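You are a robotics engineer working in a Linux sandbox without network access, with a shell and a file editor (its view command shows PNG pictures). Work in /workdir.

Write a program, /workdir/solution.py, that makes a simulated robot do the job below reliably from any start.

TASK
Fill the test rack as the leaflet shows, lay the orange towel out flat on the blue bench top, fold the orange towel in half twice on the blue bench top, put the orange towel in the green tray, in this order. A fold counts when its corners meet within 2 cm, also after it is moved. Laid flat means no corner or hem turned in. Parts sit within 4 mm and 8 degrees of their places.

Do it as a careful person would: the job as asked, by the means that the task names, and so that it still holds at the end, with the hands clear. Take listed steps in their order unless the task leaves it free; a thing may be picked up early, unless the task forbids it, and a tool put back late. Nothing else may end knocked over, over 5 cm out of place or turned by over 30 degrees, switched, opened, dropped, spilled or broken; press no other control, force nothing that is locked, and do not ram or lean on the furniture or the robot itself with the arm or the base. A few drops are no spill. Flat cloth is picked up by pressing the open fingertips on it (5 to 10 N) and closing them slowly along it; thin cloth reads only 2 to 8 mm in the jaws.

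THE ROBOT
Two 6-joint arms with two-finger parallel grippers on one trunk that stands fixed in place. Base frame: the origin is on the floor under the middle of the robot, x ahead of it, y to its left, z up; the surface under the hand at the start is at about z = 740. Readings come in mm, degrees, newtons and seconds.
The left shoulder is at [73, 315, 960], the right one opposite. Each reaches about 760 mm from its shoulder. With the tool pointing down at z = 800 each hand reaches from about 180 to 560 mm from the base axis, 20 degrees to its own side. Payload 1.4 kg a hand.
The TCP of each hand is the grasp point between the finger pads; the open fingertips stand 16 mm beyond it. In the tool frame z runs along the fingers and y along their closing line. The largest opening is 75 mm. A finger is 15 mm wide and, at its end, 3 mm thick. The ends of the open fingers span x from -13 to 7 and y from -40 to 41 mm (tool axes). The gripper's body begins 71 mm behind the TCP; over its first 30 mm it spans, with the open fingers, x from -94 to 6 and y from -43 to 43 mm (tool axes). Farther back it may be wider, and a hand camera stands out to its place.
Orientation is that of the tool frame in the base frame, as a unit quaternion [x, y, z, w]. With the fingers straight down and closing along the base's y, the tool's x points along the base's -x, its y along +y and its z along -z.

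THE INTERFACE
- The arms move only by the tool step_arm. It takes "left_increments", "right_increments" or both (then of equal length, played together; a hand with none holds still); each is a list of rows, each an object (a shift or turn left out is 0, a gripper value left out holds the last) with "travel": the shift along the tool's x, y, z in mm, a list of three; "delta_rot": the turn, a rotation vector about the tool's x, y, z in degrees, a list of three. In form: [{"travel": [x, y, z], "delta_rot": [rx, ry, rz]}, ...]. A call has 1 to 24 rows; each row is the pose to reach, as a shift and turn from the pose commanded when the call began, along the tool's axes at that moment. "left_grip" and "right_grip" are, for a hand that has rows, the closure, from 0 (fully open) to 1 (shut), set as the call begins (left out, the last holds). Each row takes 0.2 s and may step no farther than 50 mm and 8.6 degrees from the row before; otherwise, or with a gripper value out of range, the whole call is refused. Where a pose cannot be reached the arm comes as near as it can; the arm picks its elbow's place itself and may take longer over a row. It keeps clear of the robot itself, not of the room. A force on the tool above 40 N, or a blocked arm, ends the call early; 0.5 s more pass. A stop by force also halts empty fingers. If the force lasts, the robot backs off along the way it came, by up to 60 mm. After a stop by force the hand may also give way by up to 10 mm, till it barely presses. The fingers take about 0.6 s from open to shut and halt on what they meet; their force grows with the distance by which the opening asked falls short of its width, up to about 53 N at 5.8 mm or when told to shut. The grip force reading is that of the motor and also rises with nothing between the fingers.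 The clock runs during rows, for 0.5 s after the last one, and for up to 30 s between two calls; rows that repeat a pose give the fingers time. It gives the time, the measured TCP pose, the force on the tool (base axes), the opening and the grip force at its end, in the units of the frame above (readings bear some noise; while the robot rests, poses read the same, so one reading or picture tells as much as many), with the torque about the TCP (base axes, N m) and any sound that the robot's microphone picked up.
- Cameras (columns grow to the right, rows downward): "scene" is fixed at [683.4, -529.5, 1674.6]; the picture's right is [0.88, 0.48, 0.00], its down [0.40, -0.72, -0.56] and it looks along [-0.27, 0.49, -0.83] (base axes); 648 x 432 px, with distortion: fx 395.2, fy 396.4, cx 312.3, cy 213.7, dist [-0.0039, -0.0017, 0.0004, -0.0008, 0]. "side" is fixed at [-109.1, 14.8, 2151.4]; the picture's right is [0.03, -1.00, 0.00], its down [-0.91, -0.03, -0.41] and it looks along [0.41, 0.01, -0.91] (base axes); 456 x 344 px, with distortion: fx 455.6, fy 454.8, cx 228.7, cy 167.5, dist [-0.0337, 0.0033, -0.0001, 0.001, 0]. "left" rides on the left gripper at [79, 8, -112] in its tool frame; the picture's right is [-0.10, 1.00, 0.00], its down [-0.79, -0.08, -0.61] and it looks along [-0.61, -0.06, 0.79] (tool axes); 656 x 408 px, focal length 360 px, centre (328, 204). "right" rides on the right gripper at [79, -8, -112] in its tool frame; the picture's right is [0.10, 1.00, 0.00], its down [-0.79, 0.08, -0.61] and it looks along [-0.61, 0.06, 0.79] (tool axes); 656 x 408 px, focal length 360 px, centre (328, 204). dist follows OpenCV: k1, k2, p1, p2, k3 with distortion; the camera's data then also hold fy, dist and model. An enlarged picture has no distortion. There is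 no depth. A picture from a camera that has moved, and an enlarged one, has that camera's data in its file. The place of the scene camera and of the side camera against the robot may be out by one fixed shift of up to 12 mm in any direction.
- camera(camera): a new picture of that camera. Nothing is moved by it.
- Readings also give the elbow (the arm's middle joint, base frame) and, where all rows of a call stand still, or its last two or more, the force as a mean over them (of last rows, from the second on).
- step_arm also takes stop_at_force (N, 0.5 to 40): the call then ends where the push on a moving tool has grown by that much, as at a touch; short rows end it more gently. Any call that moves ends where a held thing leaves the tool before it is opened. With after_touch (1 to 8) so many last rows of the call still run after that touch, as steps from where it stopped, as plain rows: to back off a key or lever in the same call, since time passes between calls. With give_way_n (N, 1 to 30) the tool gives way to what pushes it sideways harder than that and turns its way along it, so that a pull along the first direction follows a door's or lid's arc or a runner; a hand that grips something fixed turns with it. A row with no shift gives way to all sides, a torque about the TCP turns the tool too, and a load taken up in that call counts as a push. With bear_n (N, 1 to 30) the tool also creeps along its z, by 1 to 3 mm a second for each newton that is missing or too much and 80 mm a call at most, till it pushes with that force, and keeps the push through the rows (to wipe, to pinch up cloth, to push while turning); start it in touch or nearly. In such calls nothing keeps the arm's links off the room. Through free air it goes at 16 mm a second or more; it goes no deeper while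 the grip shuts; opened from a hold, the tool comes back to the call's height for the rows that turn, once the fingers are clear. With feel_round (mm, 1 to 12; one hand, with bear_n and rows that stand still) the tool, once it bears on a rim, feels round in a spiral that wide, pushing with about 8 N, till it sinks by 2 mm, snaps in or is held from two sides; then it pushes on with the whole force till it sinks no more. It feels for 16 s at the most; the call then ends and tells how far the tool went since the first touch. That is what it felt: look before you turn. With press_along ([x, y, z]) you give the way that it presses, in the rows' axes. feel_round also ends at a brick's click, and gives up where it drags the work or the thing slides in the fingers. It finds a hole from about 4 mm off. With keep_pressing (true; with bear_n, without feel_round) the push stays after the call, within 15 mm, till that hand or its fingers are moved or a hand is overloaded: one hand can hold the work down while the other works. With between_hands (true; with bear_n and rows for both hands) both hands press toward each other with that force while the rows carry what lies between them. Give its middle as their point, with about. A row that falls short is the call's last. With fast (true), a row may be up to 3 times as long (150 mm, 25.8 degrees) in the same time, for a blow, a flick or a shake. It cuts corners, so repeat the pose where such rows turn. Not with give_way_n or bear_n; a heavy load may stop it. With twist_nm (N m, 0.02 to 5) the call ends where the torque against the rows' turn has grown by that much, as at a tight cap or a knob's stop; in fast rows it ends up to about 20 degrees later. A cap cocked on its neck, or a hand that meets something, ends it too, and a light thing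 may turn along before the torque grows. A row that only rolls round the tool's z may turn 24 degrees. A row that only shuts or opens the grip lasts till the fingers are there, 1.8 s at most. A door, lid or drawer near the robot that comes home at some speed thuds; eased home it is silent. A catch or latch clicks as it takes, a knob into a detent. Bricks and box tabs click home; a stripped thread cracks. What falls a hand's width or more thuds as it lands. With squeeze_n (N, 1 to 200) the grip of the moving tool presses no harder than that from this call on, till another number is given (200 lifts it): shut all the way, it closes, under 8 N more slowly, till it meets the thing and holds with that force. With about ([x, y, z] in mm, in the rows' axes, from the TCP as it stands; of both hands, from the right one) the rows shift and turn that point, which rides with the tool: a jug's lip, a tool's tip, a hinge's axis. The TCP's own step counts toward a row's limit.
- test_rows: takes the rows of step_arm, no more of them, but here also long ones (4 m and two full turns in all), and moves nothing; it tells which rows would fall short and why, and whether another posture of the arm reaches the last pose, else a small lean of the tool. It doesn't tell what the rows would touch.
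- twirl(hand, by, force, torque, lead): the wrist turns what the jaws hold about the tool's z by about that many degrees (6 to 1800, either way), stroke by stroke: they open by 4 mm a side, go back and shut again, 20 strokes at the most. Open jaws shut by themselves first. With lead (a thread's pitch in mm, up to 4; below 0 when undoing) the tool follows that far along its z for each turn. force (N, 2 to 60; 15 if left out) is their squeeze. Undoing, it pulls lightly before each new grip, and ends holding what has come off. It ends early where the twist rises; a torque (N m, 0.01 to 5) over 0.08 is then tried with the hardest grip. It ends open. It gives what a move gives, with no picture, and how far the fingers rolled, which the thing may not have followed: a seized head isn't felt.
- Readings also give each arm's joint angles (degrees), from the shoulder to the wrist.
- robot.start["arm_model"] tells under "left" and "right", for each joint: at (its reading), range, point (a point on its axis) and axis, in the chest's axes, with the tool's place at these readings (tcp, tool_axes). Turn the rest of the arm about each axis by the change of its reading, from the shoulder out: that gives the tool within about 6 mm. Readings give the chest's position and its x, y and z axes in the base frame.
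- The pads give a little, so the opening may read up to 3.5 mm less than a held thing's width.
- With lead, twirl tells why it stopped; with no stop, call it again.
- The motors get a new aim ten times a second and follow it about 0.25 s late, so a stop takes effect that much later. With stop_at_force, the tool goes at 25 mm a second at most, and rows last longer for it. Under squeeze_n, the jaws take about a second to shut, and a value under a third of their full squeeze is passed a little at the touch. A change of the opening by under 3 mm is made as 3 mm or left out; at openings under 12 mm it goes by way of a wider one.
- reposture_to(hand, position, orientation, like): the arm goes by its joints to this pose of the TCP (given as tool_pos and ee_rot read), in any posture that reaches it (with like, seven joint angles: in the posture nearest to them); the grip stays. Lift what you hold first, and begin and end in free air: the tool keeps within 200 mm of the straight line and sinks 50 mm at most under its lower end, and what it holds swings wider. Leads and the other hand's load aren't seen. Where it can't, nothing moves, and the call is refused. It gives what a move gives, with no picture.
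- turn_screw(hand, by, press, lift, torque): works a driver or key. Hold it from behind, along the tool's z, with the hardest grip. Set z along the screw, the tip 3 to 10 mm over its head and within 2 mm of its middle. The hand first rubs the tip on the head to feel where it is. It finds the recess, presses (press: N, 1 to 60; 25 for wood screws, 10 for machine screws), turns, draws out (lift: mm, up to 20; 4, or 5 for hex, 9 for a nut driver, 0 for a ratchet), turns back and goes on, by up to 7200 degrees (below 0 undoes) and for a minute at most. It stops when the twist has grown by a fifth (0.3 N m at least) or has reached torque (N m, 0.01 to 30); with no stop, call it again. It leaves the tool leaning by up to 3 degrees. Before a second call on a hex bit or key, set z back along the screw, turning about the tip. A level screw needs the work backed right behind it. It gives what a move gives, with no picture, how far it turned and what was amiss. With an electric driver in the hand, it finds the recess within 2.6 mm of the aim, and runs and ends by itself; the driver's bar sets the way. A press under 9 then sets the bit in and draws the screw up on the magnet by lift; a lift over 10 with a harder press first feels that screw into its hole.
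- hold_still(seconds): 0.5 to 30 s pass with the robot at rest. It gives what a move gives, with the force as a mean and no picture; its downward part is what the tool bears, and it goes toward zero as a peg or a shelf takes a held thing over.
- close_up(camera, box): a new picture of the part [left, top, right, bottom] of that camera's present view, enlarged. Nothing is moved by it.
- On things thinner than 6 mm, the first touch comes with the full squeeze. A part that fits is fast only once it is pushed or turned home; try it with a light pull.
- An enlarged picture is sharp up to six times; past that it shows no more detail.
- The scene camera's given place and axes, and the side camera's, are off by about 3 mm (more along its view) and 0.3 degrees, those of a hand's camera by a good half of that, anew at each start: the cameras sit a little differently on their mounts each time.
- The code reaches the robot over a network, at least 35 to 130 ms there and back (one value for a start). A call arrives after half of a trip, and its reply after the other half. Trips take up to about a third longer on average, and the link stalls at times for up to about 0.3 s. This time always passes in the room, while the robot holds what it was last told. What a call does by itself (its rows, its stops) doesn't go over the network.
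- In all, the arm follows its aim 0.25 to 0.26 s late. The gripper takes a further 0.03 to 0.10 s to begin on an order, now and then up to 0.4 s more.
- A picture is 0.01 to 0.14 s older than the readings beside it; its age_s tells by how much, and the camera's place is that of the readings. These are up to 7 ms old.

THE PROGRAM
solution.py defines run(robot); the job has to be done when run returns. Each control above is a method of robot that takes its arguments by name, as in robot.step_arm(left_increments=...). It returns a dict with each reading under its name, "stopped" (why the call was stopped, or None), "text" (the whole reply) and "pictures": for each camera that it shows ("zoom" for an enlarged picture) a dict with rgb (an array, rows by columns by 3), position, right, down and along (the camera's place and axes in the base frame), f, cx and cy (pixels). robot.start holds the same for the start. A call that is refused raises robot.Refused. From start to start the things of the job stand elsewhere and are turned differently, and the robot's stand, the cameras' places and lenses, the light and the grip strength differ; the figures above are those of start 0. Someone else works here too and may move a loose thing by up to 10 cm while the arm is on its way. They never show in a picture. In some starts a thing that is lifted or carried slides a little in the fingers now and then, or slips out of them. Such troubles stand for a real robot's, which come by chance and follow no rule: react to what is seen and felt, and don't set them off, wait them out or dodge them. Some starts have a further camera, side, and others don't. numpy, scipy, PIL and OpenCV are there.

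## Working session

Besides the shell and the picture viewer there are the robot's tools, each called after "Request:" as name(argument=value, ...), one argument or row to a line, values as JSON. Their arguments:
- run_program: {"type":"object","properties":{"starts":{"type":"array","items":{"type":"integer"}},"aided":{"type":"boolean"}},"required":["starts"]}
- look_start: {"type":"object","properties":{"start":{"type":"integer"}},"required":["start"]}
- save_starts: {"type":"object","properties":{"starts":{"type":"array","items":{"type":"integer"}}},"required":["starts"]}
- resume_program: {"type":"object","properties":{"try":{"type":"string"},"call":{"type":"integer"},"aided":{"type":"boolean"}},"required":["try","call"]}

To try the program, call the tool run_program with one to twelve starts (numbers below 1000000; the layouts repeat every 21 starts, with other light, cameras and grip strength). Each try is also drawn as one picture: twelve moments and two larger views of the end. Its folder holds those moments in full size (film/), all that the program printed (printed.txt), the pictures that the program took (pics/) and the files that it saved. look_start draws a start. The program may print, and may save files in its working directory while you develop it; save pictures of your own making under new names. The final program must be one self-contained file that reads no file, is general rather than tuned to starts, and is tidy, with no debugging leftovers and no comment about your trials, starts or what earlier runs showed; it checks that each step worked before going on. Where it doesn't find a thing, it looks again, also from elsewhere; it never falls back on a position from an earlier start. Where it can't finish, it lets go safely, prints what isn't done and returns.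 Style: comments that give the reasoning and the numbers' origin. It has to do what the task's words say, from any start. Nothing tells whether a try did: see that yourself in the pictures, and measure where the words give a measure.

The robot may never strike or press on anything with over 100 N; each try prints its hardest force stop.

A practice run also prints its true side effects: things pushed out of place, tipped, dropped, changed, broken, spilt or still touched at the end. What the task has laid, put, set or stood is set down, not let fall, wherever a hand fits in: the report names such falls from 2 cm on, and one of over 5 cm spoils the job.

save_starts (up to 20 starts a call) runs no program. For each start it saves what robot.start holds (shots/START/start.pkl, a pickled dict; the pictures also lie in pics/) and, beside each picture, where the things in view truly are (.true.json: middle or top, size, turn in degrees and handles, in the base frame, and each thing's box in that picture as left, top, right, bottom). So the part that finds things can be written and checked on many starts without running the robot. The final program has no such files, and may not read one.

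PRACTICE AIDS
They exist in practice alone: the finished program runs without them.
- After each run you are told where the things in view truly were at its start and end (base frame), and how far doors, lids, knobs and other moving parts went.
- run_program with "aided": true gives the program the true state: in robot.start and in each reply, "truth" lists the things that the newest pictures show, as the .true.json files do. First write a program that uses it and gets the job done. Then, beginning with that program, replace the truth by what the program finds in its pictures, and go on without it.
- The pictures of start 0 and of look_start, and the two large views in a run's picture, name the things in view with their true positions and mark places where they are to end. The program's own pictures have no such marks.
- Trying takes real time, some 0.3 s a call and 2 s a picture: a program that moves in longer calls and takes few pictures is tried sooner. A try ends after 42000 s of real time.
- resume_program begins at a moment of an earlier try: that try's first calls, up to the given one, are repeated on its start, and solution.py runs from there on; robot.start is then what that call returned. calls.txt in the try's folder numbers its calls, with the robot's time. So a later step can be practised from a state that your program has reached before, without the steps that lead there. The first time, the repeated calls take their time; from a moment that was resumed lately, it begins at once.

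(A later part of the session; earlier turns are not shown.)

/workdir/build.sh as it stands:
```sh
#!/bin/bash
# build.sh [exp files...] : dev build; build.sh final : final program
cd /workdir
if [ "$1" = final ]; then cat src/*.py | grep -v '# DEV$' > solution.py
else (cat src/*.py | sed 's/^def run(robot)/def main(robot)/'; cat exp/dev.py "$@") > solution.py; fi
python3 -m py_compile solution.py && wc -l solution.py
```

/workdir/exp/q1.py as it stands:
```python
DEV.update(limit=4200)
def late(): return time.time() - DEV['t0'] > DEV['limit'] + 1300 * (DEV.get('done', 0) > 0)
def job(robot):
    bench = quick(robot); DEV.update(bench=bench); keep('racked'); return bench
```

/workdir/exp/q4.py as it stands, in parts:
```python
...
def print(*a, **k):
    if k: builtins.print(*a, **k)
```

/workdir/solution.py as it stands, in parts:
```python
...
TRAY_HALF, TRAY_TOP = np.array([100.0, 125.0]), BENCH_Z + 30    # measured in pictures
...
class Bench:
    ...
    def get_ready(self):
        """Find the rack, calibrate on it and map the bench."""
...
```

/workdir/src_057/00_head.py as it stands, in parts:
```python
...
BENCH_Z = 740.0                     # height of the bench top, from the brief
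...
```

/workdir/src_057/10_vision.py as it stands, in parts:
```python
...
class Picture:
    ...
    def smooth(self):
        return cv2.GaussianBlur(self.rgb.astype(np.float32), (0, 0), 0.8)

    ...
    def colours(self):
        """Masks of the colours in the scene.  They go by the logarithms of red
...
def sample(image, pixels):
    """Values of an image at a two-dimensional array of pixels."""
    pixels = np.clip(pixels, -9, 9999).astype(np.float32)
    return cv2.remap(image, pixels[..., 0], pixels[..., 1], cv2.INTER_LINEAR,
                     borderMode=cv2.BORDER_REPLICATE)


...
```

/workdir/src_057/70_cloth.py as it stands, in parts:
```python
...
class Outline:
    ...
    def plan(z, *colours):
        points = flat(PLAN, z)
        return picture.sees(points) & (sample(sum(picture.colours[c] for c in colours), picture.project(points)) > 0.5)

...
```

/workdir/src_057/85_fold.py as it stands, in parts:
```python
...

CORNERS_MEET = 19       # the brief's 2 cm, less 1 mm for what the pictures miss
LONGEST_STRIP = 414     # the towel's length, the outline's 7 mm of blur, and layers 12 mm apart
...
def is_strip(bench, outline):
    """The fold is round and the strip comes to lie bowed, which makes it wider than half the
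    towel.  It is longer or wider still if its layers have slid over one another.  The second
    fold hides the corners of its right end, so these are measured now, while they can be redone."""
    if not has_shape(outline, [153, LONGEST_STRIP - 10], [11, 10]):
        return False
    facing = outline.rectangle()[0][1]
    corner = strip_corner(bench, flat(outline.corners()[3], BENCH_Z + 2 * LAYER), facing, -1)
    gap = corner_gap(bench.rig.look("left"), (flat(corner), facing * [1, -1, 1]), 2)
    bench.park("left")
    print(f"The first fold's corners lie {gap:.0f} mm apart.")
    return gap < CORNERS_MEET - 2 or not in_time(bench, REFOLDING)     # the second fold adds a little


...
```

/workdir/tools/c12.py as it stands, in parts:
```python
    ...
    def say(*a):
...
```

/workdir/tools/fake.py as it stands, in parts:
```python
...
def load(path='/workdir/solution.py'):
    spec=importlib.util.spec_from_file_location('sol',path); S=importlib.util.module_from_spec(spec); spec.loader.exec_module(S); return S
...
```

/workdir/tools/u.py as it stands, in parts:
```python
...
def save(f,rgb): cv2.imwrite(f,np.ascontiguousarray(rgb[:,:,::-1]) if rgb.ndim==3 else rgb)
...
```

```bash
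cd /workdir; cp final_057.py solution.py; grep -n "^class Outline" -A175 src/70_cloth.py; grep -n "def look_at_spot" -A30 src/*.py; grep -n "def smooth_hem" -A62 src/80_towel.py
```

```text
34:class Outline:
35-    """The towel as seen from above: what a picture shows orange and none
36-    shows bare, on a map at half the height of so many layers."""
37-
38-    def __init__(self, bench, layers=1):
39-        self.z = BENCH_Z + layers * LAYER / 2
40-        self.orange, self.bare, self.lines = np.zeros((3,) + PLAN.shape[:2], bool)
41-        self.on_top = ndimage.binary_erosion(bench.top)[cell_of(PLAN)]
42-        self.uncalibrated = [camera for camera, errors in bench.rig.fixed_errors.items() if not errors.any()]
43-        self.cells = self.border = np.zeros((0, 2))
44-        self.sure = np.zeros(0, bool)   # which points of the border have bare ground beside them
45-
46-    def add(self, picture, in_the_open=False):
47-        """Take in a picture.  `in_the_open` says that nothing stands between
48-        its camera and the towel, so that shadows count as bare too."""
49-        note("outline")  # DEV
50-        points = flat(PLAN, self.z)
51-        pixels, seen = picture.project(points), picture.sees(points)
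52-        orange = seen & (sample(picture.colours["orange"], pixels) > 0.5)
53-        self.orange |= orange
54-        self.lines |= dark_lines(picture, pixels, 9) & ndimage.binary_erosion(ndimage.binary_closing(orange, iterations=2), iterations=3)
55-        bare = ~orange if in_the_open else sample(picture.colours["bench"] + picture.colours["green"], pixels) > 0.5
56-        if picture.camera in self.uncalibrated:     # by the brief, it may be out by 12 mm and 0.3 degrees
57-            bare = ndimage.binary_erosion(bare, iterations=10)
58-        self.bare |= seen & bare
59-        mask = ndimage.binary_closing(self.orange & ~self.bare & self.on_top, iterations=2)
60-        mask = ndimage.binary_fill_holes(largest_patch(ndimage.binary_opening(mask)))
61-        if mask.sum() > 100:
62-            border = max(cv2.findContours(np.uint8(mask), cv2.RETR_EXTERNAL, cv2.CHAIN_APPROX_NONE)[0], key=len)
63-            border = tuple(border[:, 0, ::-1].T)
64-            self.cells, self.border = PLAN[mask], PLAN[border]
65-            disc = np.float32(norm(grid((-30, 31), (-30, 31), FINE)) <= 30)
66-            self.covered = cv2.filter2D(np.float32(mask), -1, disc / disc.sum())[border]
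67-            self.sure = ndimage.binary_dilation((self.bare | ~self.on_top) & ~mask, iterations=6)[border]
68-        return self
69-
70-    @property
71-    def share(self):
72-        """The share of the flat towel's area that it covers."""
73-        return len(self.cells) * FINE ** 2 / TOWEL.prod()
74-
75-    def tips(self):
76-        """The points at which the outline comes to a tip, the sharpest first.
77-        At a true corner a quarter of the ground within 30 mm is covered."""
78-        covered = np.where(self.sure, self.covered, 1)
79-        return [self.border[k] for k in np.argsort(covered) if covered[k] < 0.4
80-                and k == np.where(norm(self.border - self.border[k]) < 25, covered, 1).argmin()]
81-
82-    def tip(self, near):
83-        """The tip nearest a point, and the direction of its bisector into the towel."""
84-        tip = min(self.tips(), key=lambda tip: norm(tip - near), default=None)
85-        if tip is None or norm(tip - near) > 110:
86-            raise Trouble("the towel's corner is not where it was")
87-        inward = unit(self.cells[norm(self.cells - tip) < 45].mean(0) - tip)
88-        close = self.border[norm(self.border - tip) < 10]
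89-        return close[close @ inward < (close @ inward).min() + FINE].mean(0), inward
90-
91-    def hem_share(self, start, end, slack):
92-        """On what share of the way from one point to another a hem shows.  It
93-        may be bowed, and pass the second point by `slack`."""
94-        edges = self.lines.copy()
95-        edges[fine_cell_of(self.border)] = True
96-        edges = ndimage.binary_dilation(edges, iterations=2)
97-        along, across = np.linspace(0.08, 0.8, 50)[:, None], unit(end - start)[::-1] * [1, -1]
98-        return max(edges[fine_cell_of(start + along * (end - start + miss * across)
99-                                      + 4 * along * (1 - along) * bow * across)].mean()
100-                   for miss in np.arange(-slack, slack + 1, 5) for bow in range(-24, 25, 4))
101-
102-    def rectangle(self):
103-        return rectangle_round(self.border)
104-
105-    def is_rectangle(self):
106-        return self.share * TOWEL.prod() > 0.84 * self.rectangle()[1].prod()
107-
108-    def is_crossed(self):
109-        """Whether hems lie across its middle.  They darken 3000 mm2 or more there, wrinkles a third of that."""
110-        box, sides = self.rectangle()
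111-        lines = placed(inverse(box), flat(PLAN[self.lines]))[:, :2]
112-        return (abs(lines) < sides / 2 - [28, 35]).all(1).sum() * FINE ** 2 > 2000
113-
114-    def corners(self):
115-        """Its near left, far left, far right and near right tip."""
116-        return np.array([self.tip(corner)[0] for corner in box_corners(*self.rectangle())])
117-
118-
119-def see_towel(bench, hands, layers=1):
120-    """The towel's outline, from the fixed cameras and from as many views of
121-    these hands as it takes to have seen all of it from near, with bare ground
122-    all round it, except where the other hand holds it."""
123-    rig, outline, close = bench.rig, Outline(bench, layers), np.zeros(PLAN.shape[:2], bool)
124-    for camera in rig.fixed:
125-        outline.add(rig.look(camera))
126-    used = {hand: np.zeros(len(viewpoints(hand)[0])) for hand in hands}
127-    searched = flat(CELLS[::12, ::12][bench.top[::12, ::12]])
128-    for _ in range(5):
129-        if len(outline.border):
130-            wanted = ~outline.sure | ~close[fine_cell_of(outline.border)]
131-            for hand in set(SIDE) - set(hands):
132-                wanted &= norm(outline.border - rig.arms[hand].goal[0][:2]) > 150
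133-            if wanted.mean() < 0.08:
134-                break
135-            points, weights = flat(outline.border[::8]), np.where(wanted[::8], 1, 0.1)
136-        else:
137-            points, weights = searched, np.ones(len(searched))
138-        scores = {hand: bench.views(hand, points, 560, 45) @ weights / (1 + used[hand]) / (
139-            1 + norm(viewpoints(hand)[0] - rig.arms[hand].goal[0]) / 2000) for hand in hands}
140-        for hand in sorted(hands, key=lambda hand: -scores[hand].max()):
141-            if OTHER[hand] in hands:
142-                bench.park(OTHER[hand])
143-            best = bench.go_to_view(hand, scores[hand])
144-            if best is not None:
145-                used[hand] += norm(viewpoints(hand)[0] - viewpoints(hand)[0][best]) < 100
146-                picture = rig.look(hand)
147-                outline.add(picture)
148-                close |= picture.sees(flat(PLAN))
149-                break
150-    if not len(outline.border):
151-        raise Trouble("the towel is not to be seen")
152-    bench.towel[:] = False
153-    bench.towel[cell_of(outline.cells)] = True
154-    return outline
155-
156-
157-def look_over(bench, layers=1):
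158-    """The outline of the towel that lies free; both hands end parked."""
159-    outline = see_towel(bench, list(SIDE), layers)
160-    for hand in SIDE:
161-        bench.park(hand)
162-    return outline
163-
164-
165-def find_tray(picture):
166-    """The tray's pose, or None if the picture does not show enough of it.  Its ground plan is green
167-    at the height of its rim and at that of its floor; the towel may part it into pieces."""
168-    def plan(z, *colours):
169-        points = flat(PLAN, z)
170-        return picture.sees(points) & (sample(sum(picture.colours[c] for c in colours), picture.project(points)) > 0.5)
171-
172-    covered = plan(TRAY_TOP - 1, "green", "orange") & plan(BENCH_Z + 1, "green", "orange")
173-    pieces = ndimage.label(ndimage.binary_dilation(covered, iterations=7))[0] * (covered & plan(TRAY_TOP - 1, "green"))
174-    if pieces.any():
175-        pose, sides = rectangle_round(PLAN[pieces == np.bincount(pieces[pieces > 0]).argmax()])
176-        say("tray", pose[0], heading(pose[1][:, 0]), sides)  # DEV
177-        if (abs(sides + 5 - 2 * TRAY_HALF) < 10).all():     # its rounded edges take 5 mm
178-            return pose
179-    return None
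180-
181-
182-def see_tray(bench):
183-    """Measure where the tray stands; it is looked for where it was, then all over the right
184-    half.  The green bottle must not be taken for a part of it.  Says whether it was found."""
185-    bench.park("left")
186-    around = box_corners(bench.tray[0], 2 * TRAY_HALF + 50)
187-    for points in (around, CELLS[::12, ::12][(bench.top & (CELLS[..., 1] < 100))[::12, ::12]]):
188-        for picture in bench.scan("right", flat(np.repeat(points, 3, axis=0)), 700, 40, 3):
189-            note("tray")  # DEV
190-            pose = find_tray(bench.without_items(picture, bench.rack, 1.5))
191-            if pose is not None:
192-                bench.tray = pose, TRAY_HALF, 10
193-                return True
194-    return False
195-
196-
197-# -------------------------------------------------------- handling the towel
198-
199-PRESS = 7.5         # the middle of the brief's 5 to 10 N
200-LIGHT_PRESS = 6     # with narrow jaws, this catches the top layer alone
201-FINGER_END = np.array([2.0, 0, 16])
202-
203-
204-def touching(spot, axes):
205-    """The pose at which the fingertips are at a spot."""
206-    return spot - axes @ FINGER_END, axes
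207-
208-
209-def fingertips_of(pose):
src/70_cloth.py:273:def look_at_spot(bench, hand, pose, layers=1):
src/70_cloth.py-274-    """The towel's outline as a hand sees it from just before it touches.  What
src/70_cloth.py-275-    is left of the hand's errors is then the same in the look and the touch."""
src/70_cloth.py-276-    bench.travel(hand, look_from(pose), MAX_OPENING)
src/70_cloth.py-277-    return Outline(bench, layers).add(bench.rig.look(hand), in_the_open=True)
src/70_cloth.py-278-
src/70_cloth.py-279-
src/70_cloth.py-280-def press(bench, poses, force, **options):
src/70_cloth.py-281-    """Bring the fingertips down on their spots.  Where they meet something
src/70_cloth.py-282-    much sooner or later than expected, the aim is set right."""
src/70_cloth.py-283-    rig, depths = bench.rig, {hand: give(hand, pose, force) for hand, pose in poses.items()}
src/70_cloth.py-284-    carry(bench, {hand: shifted(pose, 20 * UP) for hand, pose in poses.items()},
src/70_cloth.py-285-          {hand: shifted(pose, -depths[hand] * UP) for hand, pose in poses.items()}, step=15, free=False, **options)
src/70_cloth.py-286-    for _ in range(2):
src/70_cloth.py-287-        past = {hand: rig.arms[hand].pose[0][2] - rig.arms[hand].goal[0][2] for hand in poses}
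src/70_cloth.py-288-        errors = {hand: past[hand] - np.clip(past[hand], depths[hand], 1.4 * depths[hand]) for hand in poses}
src/70_cloth.py-289-        say("  press", [(hand, round(float(past[hand]), 1), round(depths[hand]), rig.arms[hand].force) for hand in poses])  # DEV
src/70_cloth.py-290-        if all(abs(errors[hand]) < 0.25 * depths[hand] for hand in poses):
src/70_cloth.py-291-            break
src/70_cloth.py-292-        carry(bench, {hand: shifted(rig.arms[hand].goal, errors[hand] * UP) for hand in poses}, free=False)
src/70_cloth.py-293-
src/70_cloth.py-294-
src/70_cloth.py-295-def pinch(bench, poses, opening, force=PRESS):
src/70_cloth.py-296-    """Press the fingertips on the towel and close them; returns the hands that caught it."""
src/70_cloth.py-297-    rig = bench.rig
src/70_cloth.py-298-    press(bench, poses, force, **{f"{hand}_grip": 1 - opening / MAX_OPENING for hand in poses})
src/70_cloth.py-299-    rig.grip(poses, 0, 6, squeeze_n=45)
src/70_cloth.py-300-    say("  closed", [(hand, rig.arms[hand].width, rig.reply[hand + "_gripper_force"]) for hand in poses])  # DEV
src/70_cloth.py-301-    missed = [hand for hand in poses if not holds_cloth(rig.arms[hand])]
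src/70_cloth.py-302-    if missed:
src/70_cloth.py-303-        rig.grip(missed, opening)
151:def smooth_hem(bench, outline, corners, goals):
152-    """Press shut fingers on each of a long hem's corners and slide them to their
153-    goals, as far as these are within reach.  Unlike a pinch, it leaves no pleat."""
154-    rig, poses, drags = bench.rig, {}, {}
155-    for hand, near, goal in zip(SIDE, corners, goals):
156-        view = outline
157-        for looks in range(2):
158-            near, inward = view.tip(near)
159-            spot = flat(near + 22 * inward, BENCH_Z + LAYER)
160-            for part in (1, 0.6, 0.3):
161-                drags[hand] = flat(part * (goal - near), 0)
162-                poses[hand] = plan_touch(bench, hand, spot, heading(spot - shoulder(hand)), 0, drags[hand])
163-                if poses[hand] is not None:
164-                    break
165-            else:
166-                raise Trouble(f"the {hand} hand can't get at the towel's corner")
167-            if not looks:
168-                view = look_at_spot(bench, hand, poses[hand])
169-    before = np.array(tw()["own_corners"])  # DEV
170-    press(bench, poses, PRESS, left_grip=1, right_grip=1)
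171-    start = {hand: arm.pose[0] for hand, arm in rig.arms.items()}  # DEV
172-    carry(bench, {hand: shifted(arm.goal, drags[hand]) for hand, arm in rig.arms.items()}, step=10, free=False)
173-    say("drag", [(hand, drags[hand][:2], arm.pose[0] - start[hand], arm.force) for hand, arm in rig.arms.items()])  # DEV
174-    carry(bench, {hand: shifted(arm.pose, 60 * UP) for hand, arm in rig.arms.items()}, step=30, free=False)
175-    snap("smoothed")  # DEV
176-    say("  moved", np.int32(np.array(tw()["own_corners"]) - before)[:, :2].tolist())  # DEV
177-
178-
179-def smooth(bench, place, outline):
180-    """Pull the ridges out of a towel that lies open: by the far hem, then the near one.
181-    Each corner is sent some 15 mm too far, since the soft arms trail as they drag."""
182-    corners = outline.corners()
183-    sides = outline.rectangle()[0][0][1] + (TOWEL[1] / 2 + 15) * np.array([1, -1])
184-    far = max(place[0] + TOWEL[0] / 2 + 20, corners[1:3, 0].max() + 15)
185-    near = max(far - TOWEL[0] - 35, place[0] - TOWEL[0] / 2 - 25)
186-    for x, hem in ((far, corners[[1, 2]]), (near, corners[[0, 3]])):
187-        smooth_hem(bench, outline, hem, np.stack([[x, x], sides], 1))
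188-
189-
190-def shortfalls(outline):
191-    """By how much the left, far, right and near side are shorter than the
192-    towel's; all of their length if it has not four corners."""
193-    with contextlib.suppress(Trouble):
194-        corners = outline.corners()
195-        say("sides", round(outline.share, 3), np.tile(TOWEL, 2) - norm(corners - np.roll(corners, -1, axis=0)))  # DEV
196-        return np.tile(TOWEL, 2) - norm(corners - np.roll(corners, -1, axis=0))
197-    return np.tile(TOWEL, 2)
198-
199-
200-def lies_open(outline):
201-    """Whether no more than ridges seem to keep it from lying flat."""
202-    short = shortfalls(outline)
203-    return outline.share > 0.75 and short.min() > -20 and short.max() < 125
204-
205-
206-def lies_flat(outline, lenient=True):
207-    """Whether it covers its full area and all four sides have their full
208-    length, short of what low waves and the rounding of the tips take."""
209-    share, short = (0.975, [13, 22]) if lenient else (0.985, [11, 16])
210-    return outline.share > share and (abs(shortfalls(outline)) < np.tile(short, 2)).all()
211-
212-
213-def spread_towel(bench, place, outline):
```

View /workdir/runs/057_start1039/film.png

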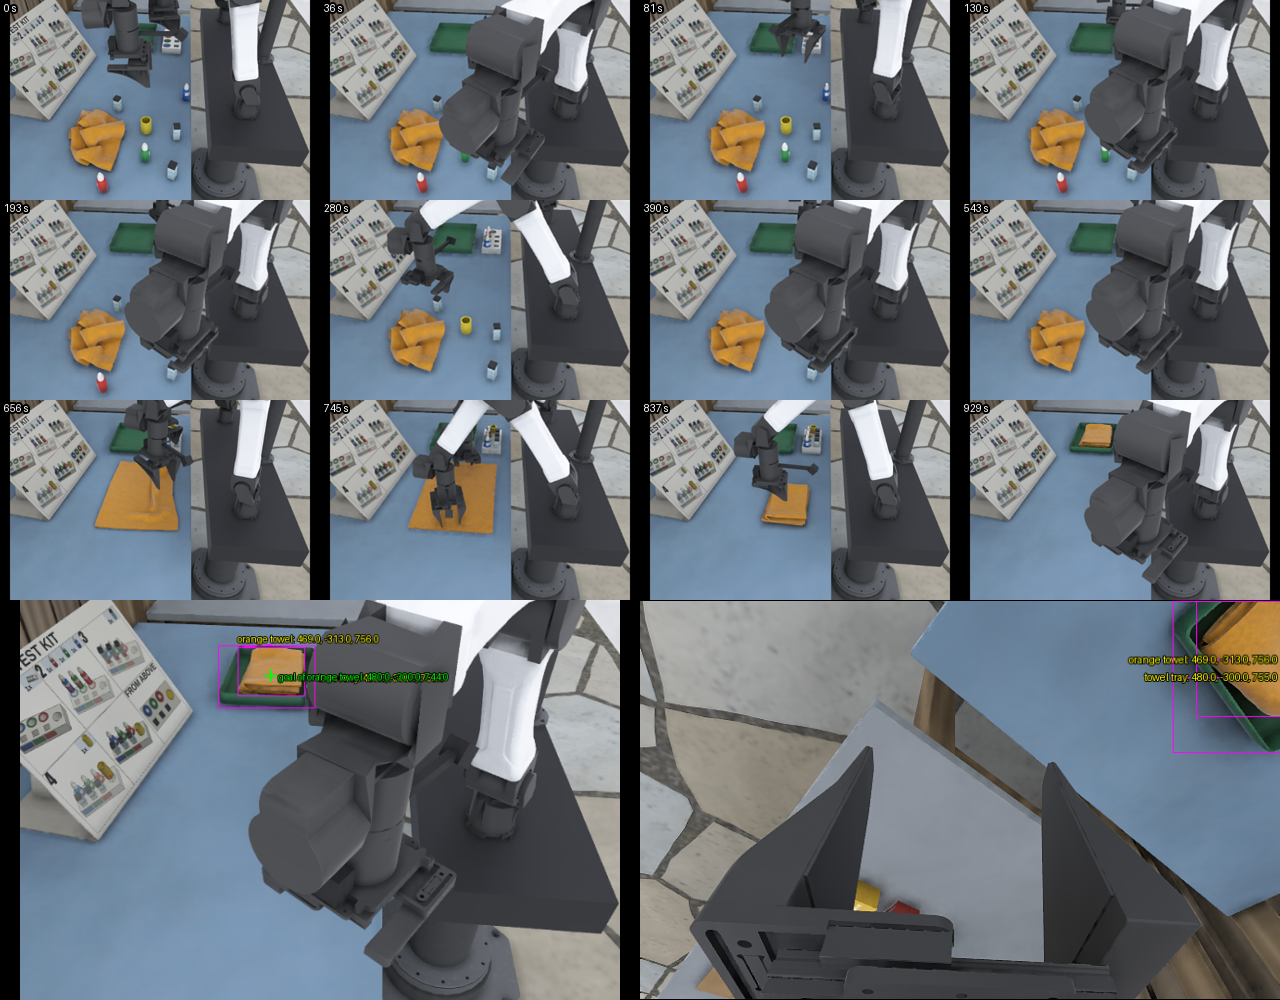

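```bash
cd /workdir; python3 - <<'E'
def sub(p,a,b,n=1):
    s=open(p).read(); assert s.count(a)>=1,(p,a); open(p,'w').write(s.replace(a,b) if n==0 else s.replace(a,b,n))
sub('src/70_cloth.py',"""        self.sure = np.zeros(0, bool)   # which points of the border have bare ground beside them
""","""        self.sure = np.zeros(0, bool)   # which points of the border have bare ground beside them
        self.covered = np.zeros(0)      # the share of the ground round each of them that is towel
""")
E
grep -n "class Trouble" -B2 -A6 src/*.py; ls -l --time-style=full-iso runs/057_start1038/ runs/057_start1037 | head -30; ls -l --time-style=full-iso runs/057_start1038/pics | sed -n '2p;$p'; ls runs/057_start1036/pics | tail -6; tail -5 runs/057_start1036/calls.txt | cut -c1-200; grep -n "def spread_towel" -A40 src/80_towel.py; grep -n "def plan_touch" -A28 src/*.py; grep -n "def look_from" -A10 src/*.py; python3 - <<'E'
import glob
from PIL import Image
fs=sorted(f for f in glob.glob('/workdir/runs/057_start1036/pics/*') if not f.endswith('.json'))[-4:]
print(fs)
im=Image.new('RGB',(1312,864))
for k,f in enumerate(fs): im.paste(Image.open(f),(k%2*656,k//2*432))
im.save('/tmp/l36.png')
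E
```

```text
src/00_head.py-22-
src/00_head.py-23-
src/00_head.py:24:class Trouble(Exception):
src/00_head.py-25-    """A step did not work; the text says what was seen or felt."""
src/00_head.py-26-
src/00_head.py-27-
src/00_head.py-28-# ---------------------------------------------------------------- geometry
src/00_head.py-29-
src/00_head.py-30-def rot_x(angle):
runs/057_start1037:
total 1660
-rw-r--r-- 1 agent agent    8494 1970-01-01 00:00:00.000000000 +0000 calls.txt
drwxr-xr-x 2 agent agent    4096 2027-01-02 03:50:22.321345896 +0000 film
-rw-r--r-- 1 agent agent 1537520 1970-01-01 00:00:00.000000000 +0000 film.png
drwxr-xr-x 2 agent agent   12288 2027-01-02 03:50:05.518002059 +0000 pics
-rw-r--r-- 1 agent agent     288 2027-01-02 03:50:03.383541043 +0000 printed.txt
-rw-r--r-- 1 agent agent  126376 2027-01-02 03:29:59.044823743 +0000 solution.py

runs/057_start1038/:
total 1624
-rw-r--r-- 1 agent agent   14184 1970-01-01 00:00:00.000000000 +0000 calls.txt
drwxr-xr-x 2 agent agent    4096 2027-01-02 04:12:58.801403110 +0000 film
-rw-r--r-- 1 agent agent 1487531 1970-01-01 00:00:00.000000000 +0000 film.png
drwxr-xr-x 2 agent agent   20480 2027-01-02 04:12:26.387823503 +0000 pics
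-rw-r--r-- 1 agent agent     341 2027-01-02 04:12:32.670355997 +0000 printed.txt
-rw-r--r-- 1 agent agent  126376 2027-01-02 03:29:58.190870342 +0000 solution.py
-rw-r--r-- 1 agent agent    196 1970-01-01 00:00:00.000000000 +0000 000_left.json
-rw-r--r-- 1 agent agent 341111 1970-01-01 00:00:00.000000000 +0000 730_left.png
530_left.json
530_left.png
532_right.json
532_right.png
537_left.json
537_left.png
483 1008.1 s step_arm
484 1012.5 s step_arm
485 1014.6 s step_arm
486 1019.5 s step_arm
487 1019.5 s camera
213:def spread_towel(bench, place, outline):
214-    """Lay the towel out until it lies flat; returns its outline.  A lay that nearly
215-    worked is smoothed, or repeated by a hem; otherwise it starts again from a corner."""
216-    way, worn, hems_left, smoothings_left = 0 * X, [], 0, 1
217-    DEV["done"] = 0  # DEV
218-    while in_time(bench):
219-        before = outline.share
220-        smoothing = smoothings_left and lies_open(outline)
221-        hem = open_hem(outline, way) if hems_left and not smoothing else None
222-        say("SMOOTH" if smoothing else "REFINE" if hem else "OPEN", hem[1] if hem else "")  # DEV
223-        try:
224-            if smoothing:
225-                smoothings_left -= 1
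226-                smooth(bench, place, outline)
227-            else:
228-                smoothings_left = 2
229-                if hem:
230-                    way, hems_left = hem[1], hems_left - 1
231-                    take_hem(bench, outline, *hem)
232-                else:
233-                    way, hems_left = 0 * X, 3
234-                    open_up(bench, place, outline, worn)
235-                    way, hems_left = -X, 2
236-                lay_flat(bench, place, way)
237-                worn = []
238-        except Trouble as trouble:
239-            print(f"Trying again: {trouble}.")
240-            say("TROUBLE", trouble)  # DEV
241-            worn = put_down(bench, place)
242-        outline = look_over(bench)
243-        report(bench, outline, "flat")  # DEV
244-        if smoothing and outline.share < before + 0.015:
245-            smoothings_left = 0
246-        if hem and outline.share < 0.7:
247-            hems_left = 0
248-        if lies_flat(outline, lenient=not smoothings_left):
249-            return outline
250-    raise Trouble("the towel does not come to lie flat")
251-
src/70_cloth.py:251:def plan_touch(bench, hand, spot, yaw, opening, drag=0):
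src/70_cloth.py-252-    """The pose with both fingertips on a spot, from which they can be moved on by `drag`,
src/70_cloth.py-253-    whose yaw is nearest the one wanted and which leans least; None if there is none.
src/70_cloth.py-254-    The fingers must stay clear as they close too, or they might take the tray by its rim."""
src/70_cloth.py-255-    arm = bench.rig.arms[hand]
src/70_cloth.py-256-    choices = itertools.product(yaw + np.arange(-180, 180, 10), (0, 8, 16, 24, 32, 40, -10))
src/70_cloth.py-257-    out = heading(spot - shoulder(hand))
src/70_cloth.py-258-    for turned, lean in sorted(choices, key=lambda c: abs(wrap(c[0] - yaw)) + abs(c[1])
src/70_cloth.py-259-                               + 0.05 * abs(wrap(c[0] - out))):
src/70_cloth.py-260-        pose = touching(spot, tool_axes(turned, lean))
src/70_cloth.py-261-        touches = pose, shifted(pose, drag)
src/70_cloth.py-262-        needed = [shifted(touch, -give(hand, touch, PRESS) * UP) for touch in touches] + [look_from(pose)]
src/70_cloth.py-263-        if (all(arm.reaches(end, 2) for end in needed) and bench.room(hand, look_from(pose)) > 5
src/70_cloth.py-264-                and all(bench.room(hand, touch, width) > 5 for touch in touches for width in {opening, opening // 2, 0})):
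src/70_cloth.py-265-            return pose
src/70_cloth.py-266-    return None
src/70_cloth.py-267-
src/70_cloth.py-268-
src/70_cloth.py-269-def look_from(pose):
src/70_cloth.py-270-    """From here the camera sees 50 mm all round the spot, past the open fingers."""
src/70_cloth.py-271-    return shifted(pose, -100 * pose[1][:, 2])
src/70_cloth.py-272-
src/70_cloth.py-273-
src/70_cloth.py-274-def look_at_spot(bench, hand, pose, layers=1):
src/70_cloth.py-275-    """The towel's outline as a hand sees it from just before it touches.  What
src/70_cloth.py-276-    is left of the hand's errors is then the same in the look and the touch."""
src/70_cloth.py-277-    bench.travel(hand, look_from(pose), MAX_OPENING)
src/70_cloth.py-278-    return Outline(bench, layers).add(bench.rig.look(hand), in_the_open=True)
src/70_cloth.py-279-
src/70_cloth.py:269:def look_from(pose):
src/70_cloth.py-270-    """From here the camera sees 50 mm all round the spot, past the open fingers."""
src/70_cloth.py-271-    return shifted(pose, -100 * pose[1][:, 2])
src/70_cloth.py-272-
src/70_cloth.py-273-
src/70_cloth.py-274-def look_at_spot(bench, hand, pose, layers=1):
src/70_cloth.py-275-    """The towel's outline as a hand sees it from just before it touches.  What
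src/70_cloth.py-276-    is left of the hand's errors is then the same in the look and the touch."""
src/70_cloth.py-277-    bench.travel(hand, look_from(pose), MAX_OPENING)
src/70_cloth.py-278-    return Outline(bench, layers).add(bench.rig.look(hand), in_the_open=True)
src/70_cloth.py-279-
['/workdir/runs/057_start1036/pics/527_left.png', '/workdir/runs/057_start1036/pics/530_left.png', '/workdir/runs/057_start1036/pics/532_right.png', '/workdir/runs/057_start1036/pics/537_left.png']
```

View /tmp/l36.png

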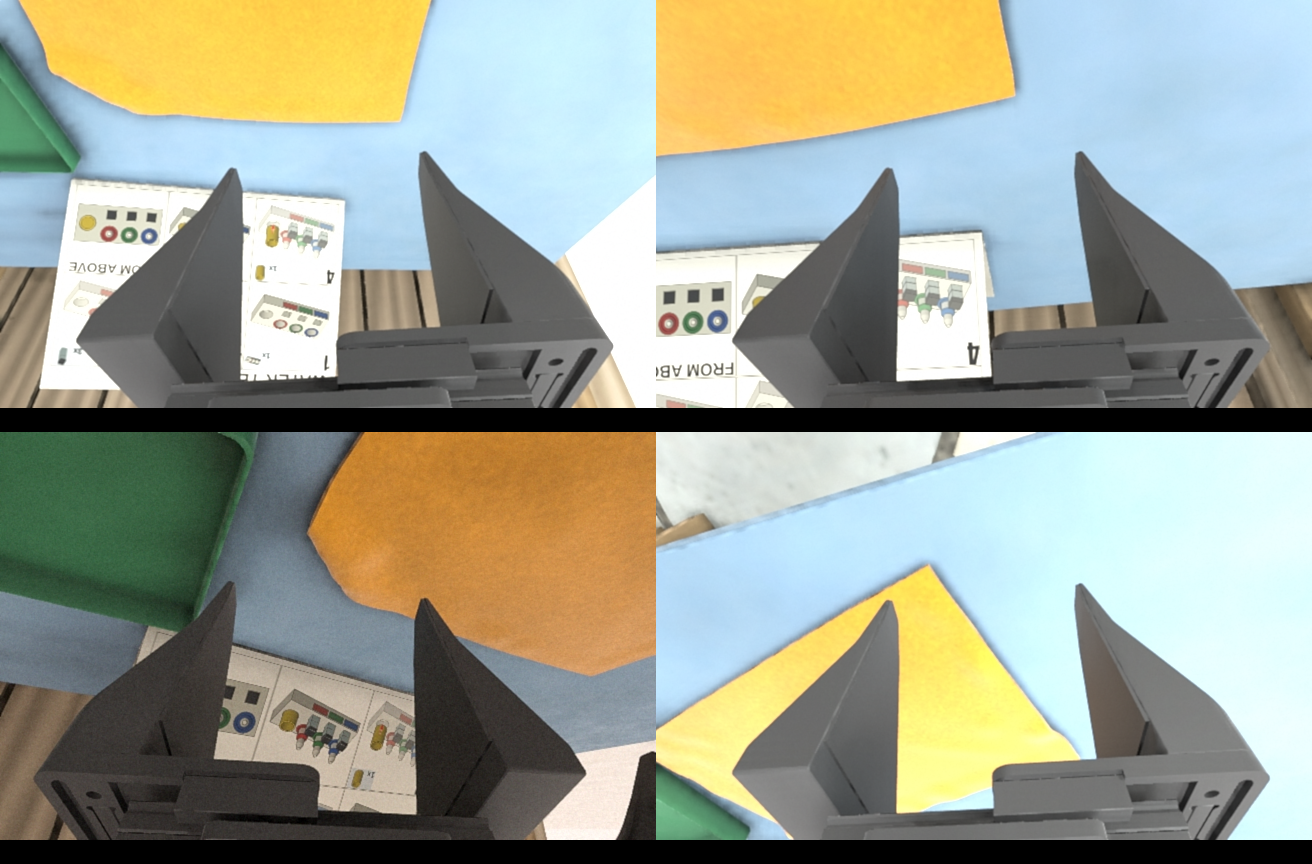

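```bash
cd /workdir; grep -n "def colours" -B3 -A42 src/10_vision.py; grep -n '"yellow"\|"orange"' src/*.py | cut -c1-170; python3 - <<'E'
import numpy as np,cv2
from PIL import Image
for f,pts in (('537_left',[(280,200),(300,300),(100,290),(380,320),(500,150)]),('530_left',[(100,50),(330,70),(500,80)]),('527_left',[(200,60),(390,100)])):
    a=np.array(Image.open(f'runs/057_start1036/pics/{f}.png').convert('RGB')); b=cv2.GaussianBlur(a,(0,0),2); h=cv2.cvtColor(np.float32(b)/255,cv2.COLOR_RGB2HSV)
    print(f,[(b[y,x].tolist(),h[y,x].round(2).tolist()) for x,y in pts])
E
```

```text
62-        return cv2.GaussianBlur(self.rgb.astype(np.float32), (0, 0), 0.8)
63-
64-    @functools.cached_property
65:    def colours(self):
66-        """Masks of the colours in the scene.  They go by the logarithms of red
67-        and of blue over green, and of green itself, each against the bench's;
68-        that takes out the camera's cast and exposure.  The limits lie half way
69-        between the values measured on the things."""
70-        logs = np.log(self.smooth + 4)
71-        tints = np.dstack([logs[..., 0] - logs[..., 1], logs[..., 2] - logs[..., 1], logs[..., 1]])
72-        plain = tints[::3, ::3][self.hidden[::3, ::3] == 0]
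73-        if self.camera not in BENCH_TINTS:
74-            within_reach = flat(grid((250, 650), (-500, 600), 10))
75-            seen = sample(tints, self.project(within_reach))[self.sees(within_reach)]
76-            blueness = seen[:, 1] - seen[:, 0]
77-            BENCH_TINTS[self.camera] = np.median(seen[blueness >= np.percentile(blueness, 60)], 0)
78-        alike = norm(plain[:, :2] - BENCH_TINTS[self.camera][:2]) < 0.07
79-        bench = np.median(plain[alike], 0) if alike.mean() > 0.05 else BENCH_TINTS[self.camera]
80-        red, blue, light = np.moveaxis(tints - bench, -1, 0)
81-        grey = np.hypot(red - 0.19, blue + 0.12) < 0.17
82-        masks = {"bench": (np.hypot(red, blue) < 0.1) & (light > -0.6),
83-                 "blue": blue - red > 0.45,
84-                 "green": (red < -0.25) & (blue < -0.2),
85-                 "red": (red > 0.7) & (blue > -0.6),
86-                 "yellow": (blue < -0.7) & (red > 0) & (red < 0.39),
87-                 "orange": (blue < -0.25) & (red >= 0.37) & (red + blue < 0.3),     # pale where seen at a flat angle
88-                 "dark": grey & (light < -0.5),
89-                 "white": grey & (red - blue > 0.2) & (light > -0.1)}
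90-        return {name: (mask & (self.hidden == 0)).astype(np.float32) for name, mask in masks.items()}
91-
92-
93-def sample(image, pixels):
94-    """Values of an image at a two-dimensional array of pixels."""
95-    pixels = np.clip(pixels, -9, 9999).astype(np.float32)
96-    return cv2.remap(image, pixels[..., 0], pixels[..., 1], cv2.INTER_LINEAR,
97-                     borderMode=cv2.BORDER_REPLICATE)
98-
99-
100-def grid(x_range, y_range, step):
101-    """The x and y of a map's cells; rows go along x, columns along y."""
102-    return np.stack(np.meshgrid(np.arange(*x_range, step), np.arange(*y_range, step),
103-                                indexing="ij"), -1)
104-
105-
106-def peak_offsets(offsets, strength, score):
107-    """For each row the offset with the best score, refined by a parabola
src/10_vision.py:86:                 "yellow": (blue < -0.7) & (red > 0) & (red < 0.39),
src/10_vision.py:87:                 "orange": (blue < -0.25) & (red >= 0.37) & (red + blue < 0.3),     # pale where seen at a flat angle
src/40_items.py:44:    "yellow": ([(15, 0, 50), (-15, 0, 50), (0, 15, 50), (0, -15, 50), (-10, 10, 50), (-10, -10, 50),
src/50_bench.py:69:        self.towel = (self.towel | on_map(picture, "orange")) & ~on_map(picture, "bench")
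src/70_cloth.py:53:        orange = seen & (sample(picture.colours["orange"], pixels) > 0.5)
src/70_cloth.py:173:    covered = plan(TRAY_TOP - 1, "green", "orange") & plan(BENCH_Z + 1, "green", "orange")
src/85_fold.py:235:        return pixels, sample(picture.colours["orange"], pixels) > 0.5
537_left [([255, 233, 105], [51.20000076293945, 0.5899999737739563, 1.0]), ([255, 254, 135], [59.5, 0.4699999988079071, 1.0]), ([255, 249, 143], [56.790000915527344, 0.4399999976158142, 1.0]), ([255, 255, 145], [60.0, 0.4300000071525574, 1.0]), ([223, 255, 255], [180.0, 0.12999999523162842, 1.0])]
530_left [([255, 201, 85], [40.939998626708984, 0.6700000166893005, 1.0]), ([255, 208, 80], [43.88999938964844, 0.6899999976158142, 1.0]), ([178, 214, 239], [204.58999633789062, 0.25999999046325684, 0.9399999976158142])]
527_left [([255, 213, 84], [45.2599983215332, 0.6700000166893005, 1.0]), ([255, 220, 89], [47.349998474121094, 0.6499999761581421, 1.0])]
```

```bash
cd /workdir; python3 - <<'E'
def sub(p,a,b):
    s=open(p).read(); assert s.count(a)==1,(p,a,s.count(a)); open(p,'w').write(s.replace(a,b))
sub('src/10_vision.py',"""        return {name: (mask & (self.hidden == 0))""","""        # Overexposed, the towel's red is cut off at 255 and it turns yellow; its blue stays 100 under its green.
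        bleached = (self.smooth[..., 0] > 248) & (self.smooth[..., 2] < self.smooth[..., 1] - 55)
        masks["towel"] = masks["orange"] | bleached
        return {name: (mask & (self.hidden == 0))""")
sub('src/70_cloth.py','sample(picture.colours["orange"], pixels) > 0.5','sample(picture.colours["towel"], pixels) > 0.5')
sub('src/70_cloth.py','plan(TRAY_TOP - 1, "green", "orange") & plan(BENCH_Z + 1, "green", "orange")','plan(TRAY_TOP - 1, "green", "towel") & plan(BENCH_Z + 1, "green", "towel")')
sub('src/85_fold.py','picture.colours["orange"]','picture.colours["towel"]')
sub('src/85_fold.py',"CORNERS_MEET = 19       # the brief's 2 cm, less 1 mm","CORNERS_MEET = 18       # the brief's 2 cm, less 2 mm")
sub('src/85_fold.py',"gap < CORNERS_MEET - 2 or","gap < CORNERS_MEET - 1 or")
sub('src/00_head.py','''    """A step did not work; the text says what was seen or felt."""
''','''    """A step did not work; the text says what was seen or felt."""


SETBACKS = Trouble, ValueError, IndexError      # the last two come of measuring a picture that shows too little
''')
sub('src/90_run.py',"""        except Trouble as trouble:
            print(f"Trying again: {trouble}.")
            say(""","""        except SETBACKS as trouble:
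            print(f"Trying again: {trouble}.")
            say(""")
sub('src/90_run.py',"""        except Trouble as trouble:
            print(f"Trying again: {trouble}.")
            bench.get_ready()""","""        except SETBACKS as trouble:
            print(f"Trying again: {trouble}.")
            bench.get_ready()""")
sub('src/90_run.py',"""    except Trouble as trouble:
        print(f"Giving up""","""    except SETBACKS as trouble:
        print(f"Giving up""")
E
./build.sh exp/t6.py exp/q1.py; (cd tools; timeout 100 python3 c12.py 13 | tail -2) ; ./build.sh final; cp solution.py final_058.py; grep -nE "DEV|say\(|note\(|snap\(" solution.py; sed -n 1,60p src/10_vision.py | grep -n "def __init__" -A14; grep -n "def put_down" -A22 src/*.py | cut -c1-150
cat > /tmp/m.py <<'E'
import glob,cv2,numpy as np
from multiprocessing import Pool
def f(p):
    a=cv2.imread(p)[...,::-1].astype(np.float32); s=cv2.GaussianBlur(a,(0,0),.8)
    m=(s[...,0]>248)&(s[...,2]<s[...,1]-55); return int(m.sum()),p
if __name__=='__main__':
    ps=[p for d in sorted(glob.glob('/workdir/runs/05[67]_start*')) for p in sorted(glob.glob(d+'/pics/*.png'))[3::9][:30]]
    r=Pool(4).map(f,ps); by={}
    for n,p in r:
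        k=p.split('/')[3]
        if n>by.get(k,(-1,))[0]: by[k]=(n,p)
    top=sorted(by.values())[::-1]; print([(n,p[23:]) for n,p in top])
    show=[p for n,p in top[:5]]+['/workdir/runs/057_start1036/pics/537_left.png']
    im=np.zeros((2*306,3*492,3),np.uint8)
    for k,p in enumerate(show):
        b=cv2.imread(p); s=cv2.GaussianBlur(b[...,::-1].astype(np.float32),(0,0),.8); m=(s[...,0]>248)&(s[...,2]<s[...,1]-55); b[m]=(255,0,255)
        im[k//3*306:k//3*306+306,k%3*492:k%3*492+492]=cv2.resize(b,(492,306))
    cv2.imwrite('/tmp/m.png',im)
E
timeout 40 python3 /tmp/m.py
```

```text
2778 solution.py
KeyError: 'towel'

2566 solution.py
10:    def __init__(self, camera, data):
11-        self.camera = camera
12-        self.focal = np.array([data["f"], data.get("fy", data["f"])], float)
13-        self.centre = np.array([data["cx"], data["cy"]], float)
14-        self.rgb = np.ascontiguousarray(data["rgb"], np.uint8)
15-        if np.any(data.get("dist", 0)):
16-            matrix = np.diag([*self.focal, 1.0])
17-            matrix[:2, 2] = self.centre
18-            self.rgb = cv2.undistort(self.rgb, matrix, np.asarray(data["dist"], float))
19-        self.size = np.array(self.rgb.shape[1::-1])
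20-        axes = np.array([data["right"], data["down"], data["along"]], float).T
21-        self.read_pose = np.array(data["position"], float), turn(turn_of(axes))
22-        self.pose = self.read_pose
23-        self.hidden = np.zeros(self.rgb.shape[:2], np.uint8)    # by the hand's own parts
24-
src/70_cloth.py:395:def put_down(bench, place):
src/70_cloth.py-396-    """After trouble: lay down what the hands still hold, about the work place,
src/70_cloth.py-397-    and park them.  Returns the spots at which they were."""
src/70_cloth.py-398-    rig = bench.rig
src/70_cloth.py-399-    for hand, arm in rig.arms.items():
src/70_cloth.py-400-        if arm.astray:
src/70_cloth.py-401-            with contextlib.suppress(Trouble):
src/70_cloth.py-402-                rig.jump(hand, shifted(arm.pose, 10 * UP))
src/70_cloth.py-403-    ends = {}
src/70_cloth.py-404-    for hand, arm in rig.arms.items():
src/70_cloth.py-405-        spot = fingertips_of(arm.goal)
src/70_cloth.py-406-        if holds_cloth(arm) and spot[2] > BENCH_Z + 60:
src/70_cloth.py-407-            ends[hand] = held_at(np.clip(spot, place - [0, 170, 0], place + [80, 250, 0]), 30, yaw_of(arm.goal))
src/70_cloth.py-408-    if ends:
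src/70_cloth.py-409-        # It may hang past the bench's edge and would slide off from there, so it is first lifted clear.
src/70_cloth.py-410-        height = norm(TOWEL) - 15 if len(ends) == 1 else TOWEL[0] + 15
src/70_cloth.py-411-        for stations in ({hand: rig.arms[hand].goal for hand in ends}, ends):
src/70_cloth.py-412-            with contextlib.suppress(Trouble):
src/70_cloth.py-413-                carry(bench, {hand: behind(pose, X, 0, height) for hand, pose in stations.items()}, step=30, free=False)
src/70_cloth.py-414-        with contextlib.suppress(Trouble):
src/70_cloth.py-415-            carry(bench, ends, step=30, free=False)
src/70_cloth.py-416-    spots = [fingertips_of(arm.goal) for arm in rig.arms.values()]
src/70_cloth.py-417-    for hand, arm in rig.arms.items():
[(60630, '1031/pics/497_left.png'), (60605, '1036/pics/443_left.png'), (20433, '1028/pics/391_left.png'), (3123, '1037/pics/362_left.png'), (2003, '1024/pics/261_left.png'), (23, '1025/pics/348_right.png'), (9, '1038/pics/332_side.png'), (0, '1039/pics/000_side.png'), (0, '1035/pics/000_side.png'), (0, '1034/pics/000_side.png'), (0, '1033/pics/000_side.png'), (0, '1032/pics/000_side.png'), (0, '1030/pics/000_side.png'), (0, '1029/pics/000_side.png'), (0, '1027/pics/000_side.png'), (0, '1026/pics/000_side.png')]
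```

View /tmp/m.png

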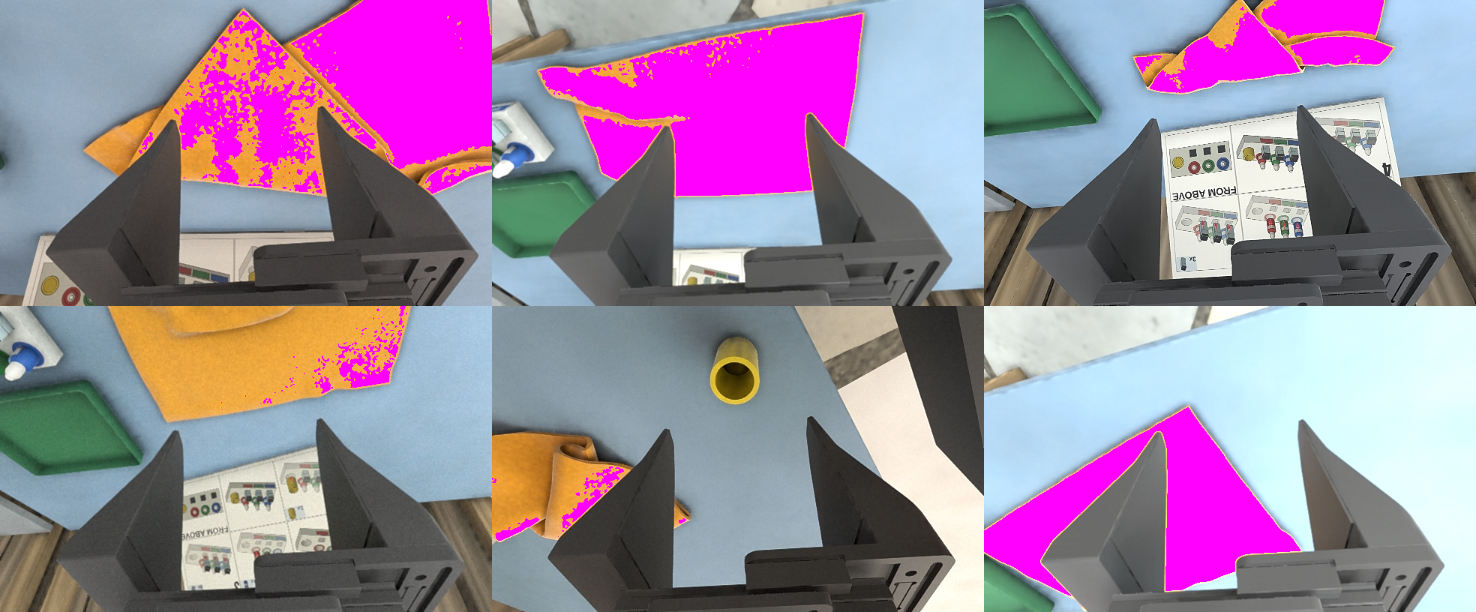

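```bash
cd /workdir; grep -n "colours" tools/c12.py | cut -c1-260; grep -n "colours" src/*.py | cut -c1-150; sed -i -E "s/(['\"])orange\1/'towel'/g" tools/c12.py; ./build.sh exp/t6.py exp/q1.py; (cd tools; timeout 60 python3 c12.py 13 2>&1| tail -4) ; ./build.sh final; cmp solution.py final_058.py; python3 - <<'E'
import json,numpy as np,runpy
from PIL import Image
S=runpy.run_path('/workdir/solution.py')
for n in ('527_left','537_left'):
    d=json.load(open(f'/workdir/runs/057_start1036/pics/{n}.json')); d['rgb']=np.array(Image.open(f'/workdir/runs/057_start1036/pics/{n}.png').convert('RGB'))
    c=S['Picture']('left',d).colours; print(n,c['orange'].sum(),c['towel'].sum())
E
```

```text
26:        m=cv2.fillPoly(np.zeros(S.PLAN.shape[:2],np.float32),[np.int32((np.array(cur[0])[:,:2]-S.PLAN[0,0])[:,::-1]/2)],1); p=Pic(); p.colours=dict(orange=m,bench=1-m,green=0*m); p.smooth=np.ones(m.shape+(3,),np.float32); return real(self,p)
src/10_vision.py:65:    def colours(self):
src/10_vision.py:66:        """Masks of the colours in the scene.  They go by the logarithms of red
src/40_items.py:125:        near = ndimage.maximum_filter(picture.colours[colour], int(picture.focal[0] / 12))
src/40_items.py:136:                    shown = ndimage.map_coordinates(picture.colours[colour], pixels.T[::-1], order=1)
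src/50_bench.py:25:    return (sample(picture.colours[colour], picture.project(points)) > 0.5) & picture.sees(points)
src/50_bench.py:109:            gone = (sample(picture.colours["bench"], picture.project([axis])) > 0.5) & picture.sees(axis[None])
src/50_bench.py:199:        marked = sample(picture.colours[colour], picture.project([marks])).mean()
src/70_cloth.py:53:        orange = seen & (sample(picture.colours["towel"], pixels) > 0.5)
src/70_cloth.py:56:        bare = ~orange if in_the_open else sample(picture.colours["bench"] + picture.colours["green"], pixels) > 0.5
src/70_cloth.py:169:    def plan(z, *colours):
src/70_cloth.py:171:        return picture.sees(points) & (sample(sum(picture.colours[c] for c in colours), picture.project(points)) > 0.5)
src/85_fold.py:235:        return pixels, sample(picture.colours["towel"], pixels) > 0.5
2778 solution.py
    orange = seen & (sample(picture.colours["towel"], pixels) > 0.5)
                            ~~~~~~~~~~~~~~~^^^^^^^^^
KeyError: 'towel'

2566 solution.py
527_left 4427.0 41730.0
537_left 21.0 37044.0
```

```bash
cd /workdir; sed -i 's/dict(orange=m,/dict(towel=m,orange=m,/' tools/c12.py; ./build.sh exp/t6.py exp/q1.py; (cd tools; timeout 60 python3 c12.py 13 2>&1| tail -2) ; ./build.sh final; cmp solution.py final_058.py; sed -i -E 's/^TIME_LIMIT = 7200.0 .*/TIME_LIMIT = 1000.0     # after this, the towel is not laid out again/' solution.py; diff solution.py final_058.py
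```

```text
2778 solution.py
Done after 386 s: putting the towel in the tray.
  DONE 386
2566 solution.py
1992c1992
< TIME_LIMIT = 1000.0     # after this, the towel is not laid out again
---
> TIME_LIMIT = 7200.0     # eight times what the job takes if nothing goes wrong
```

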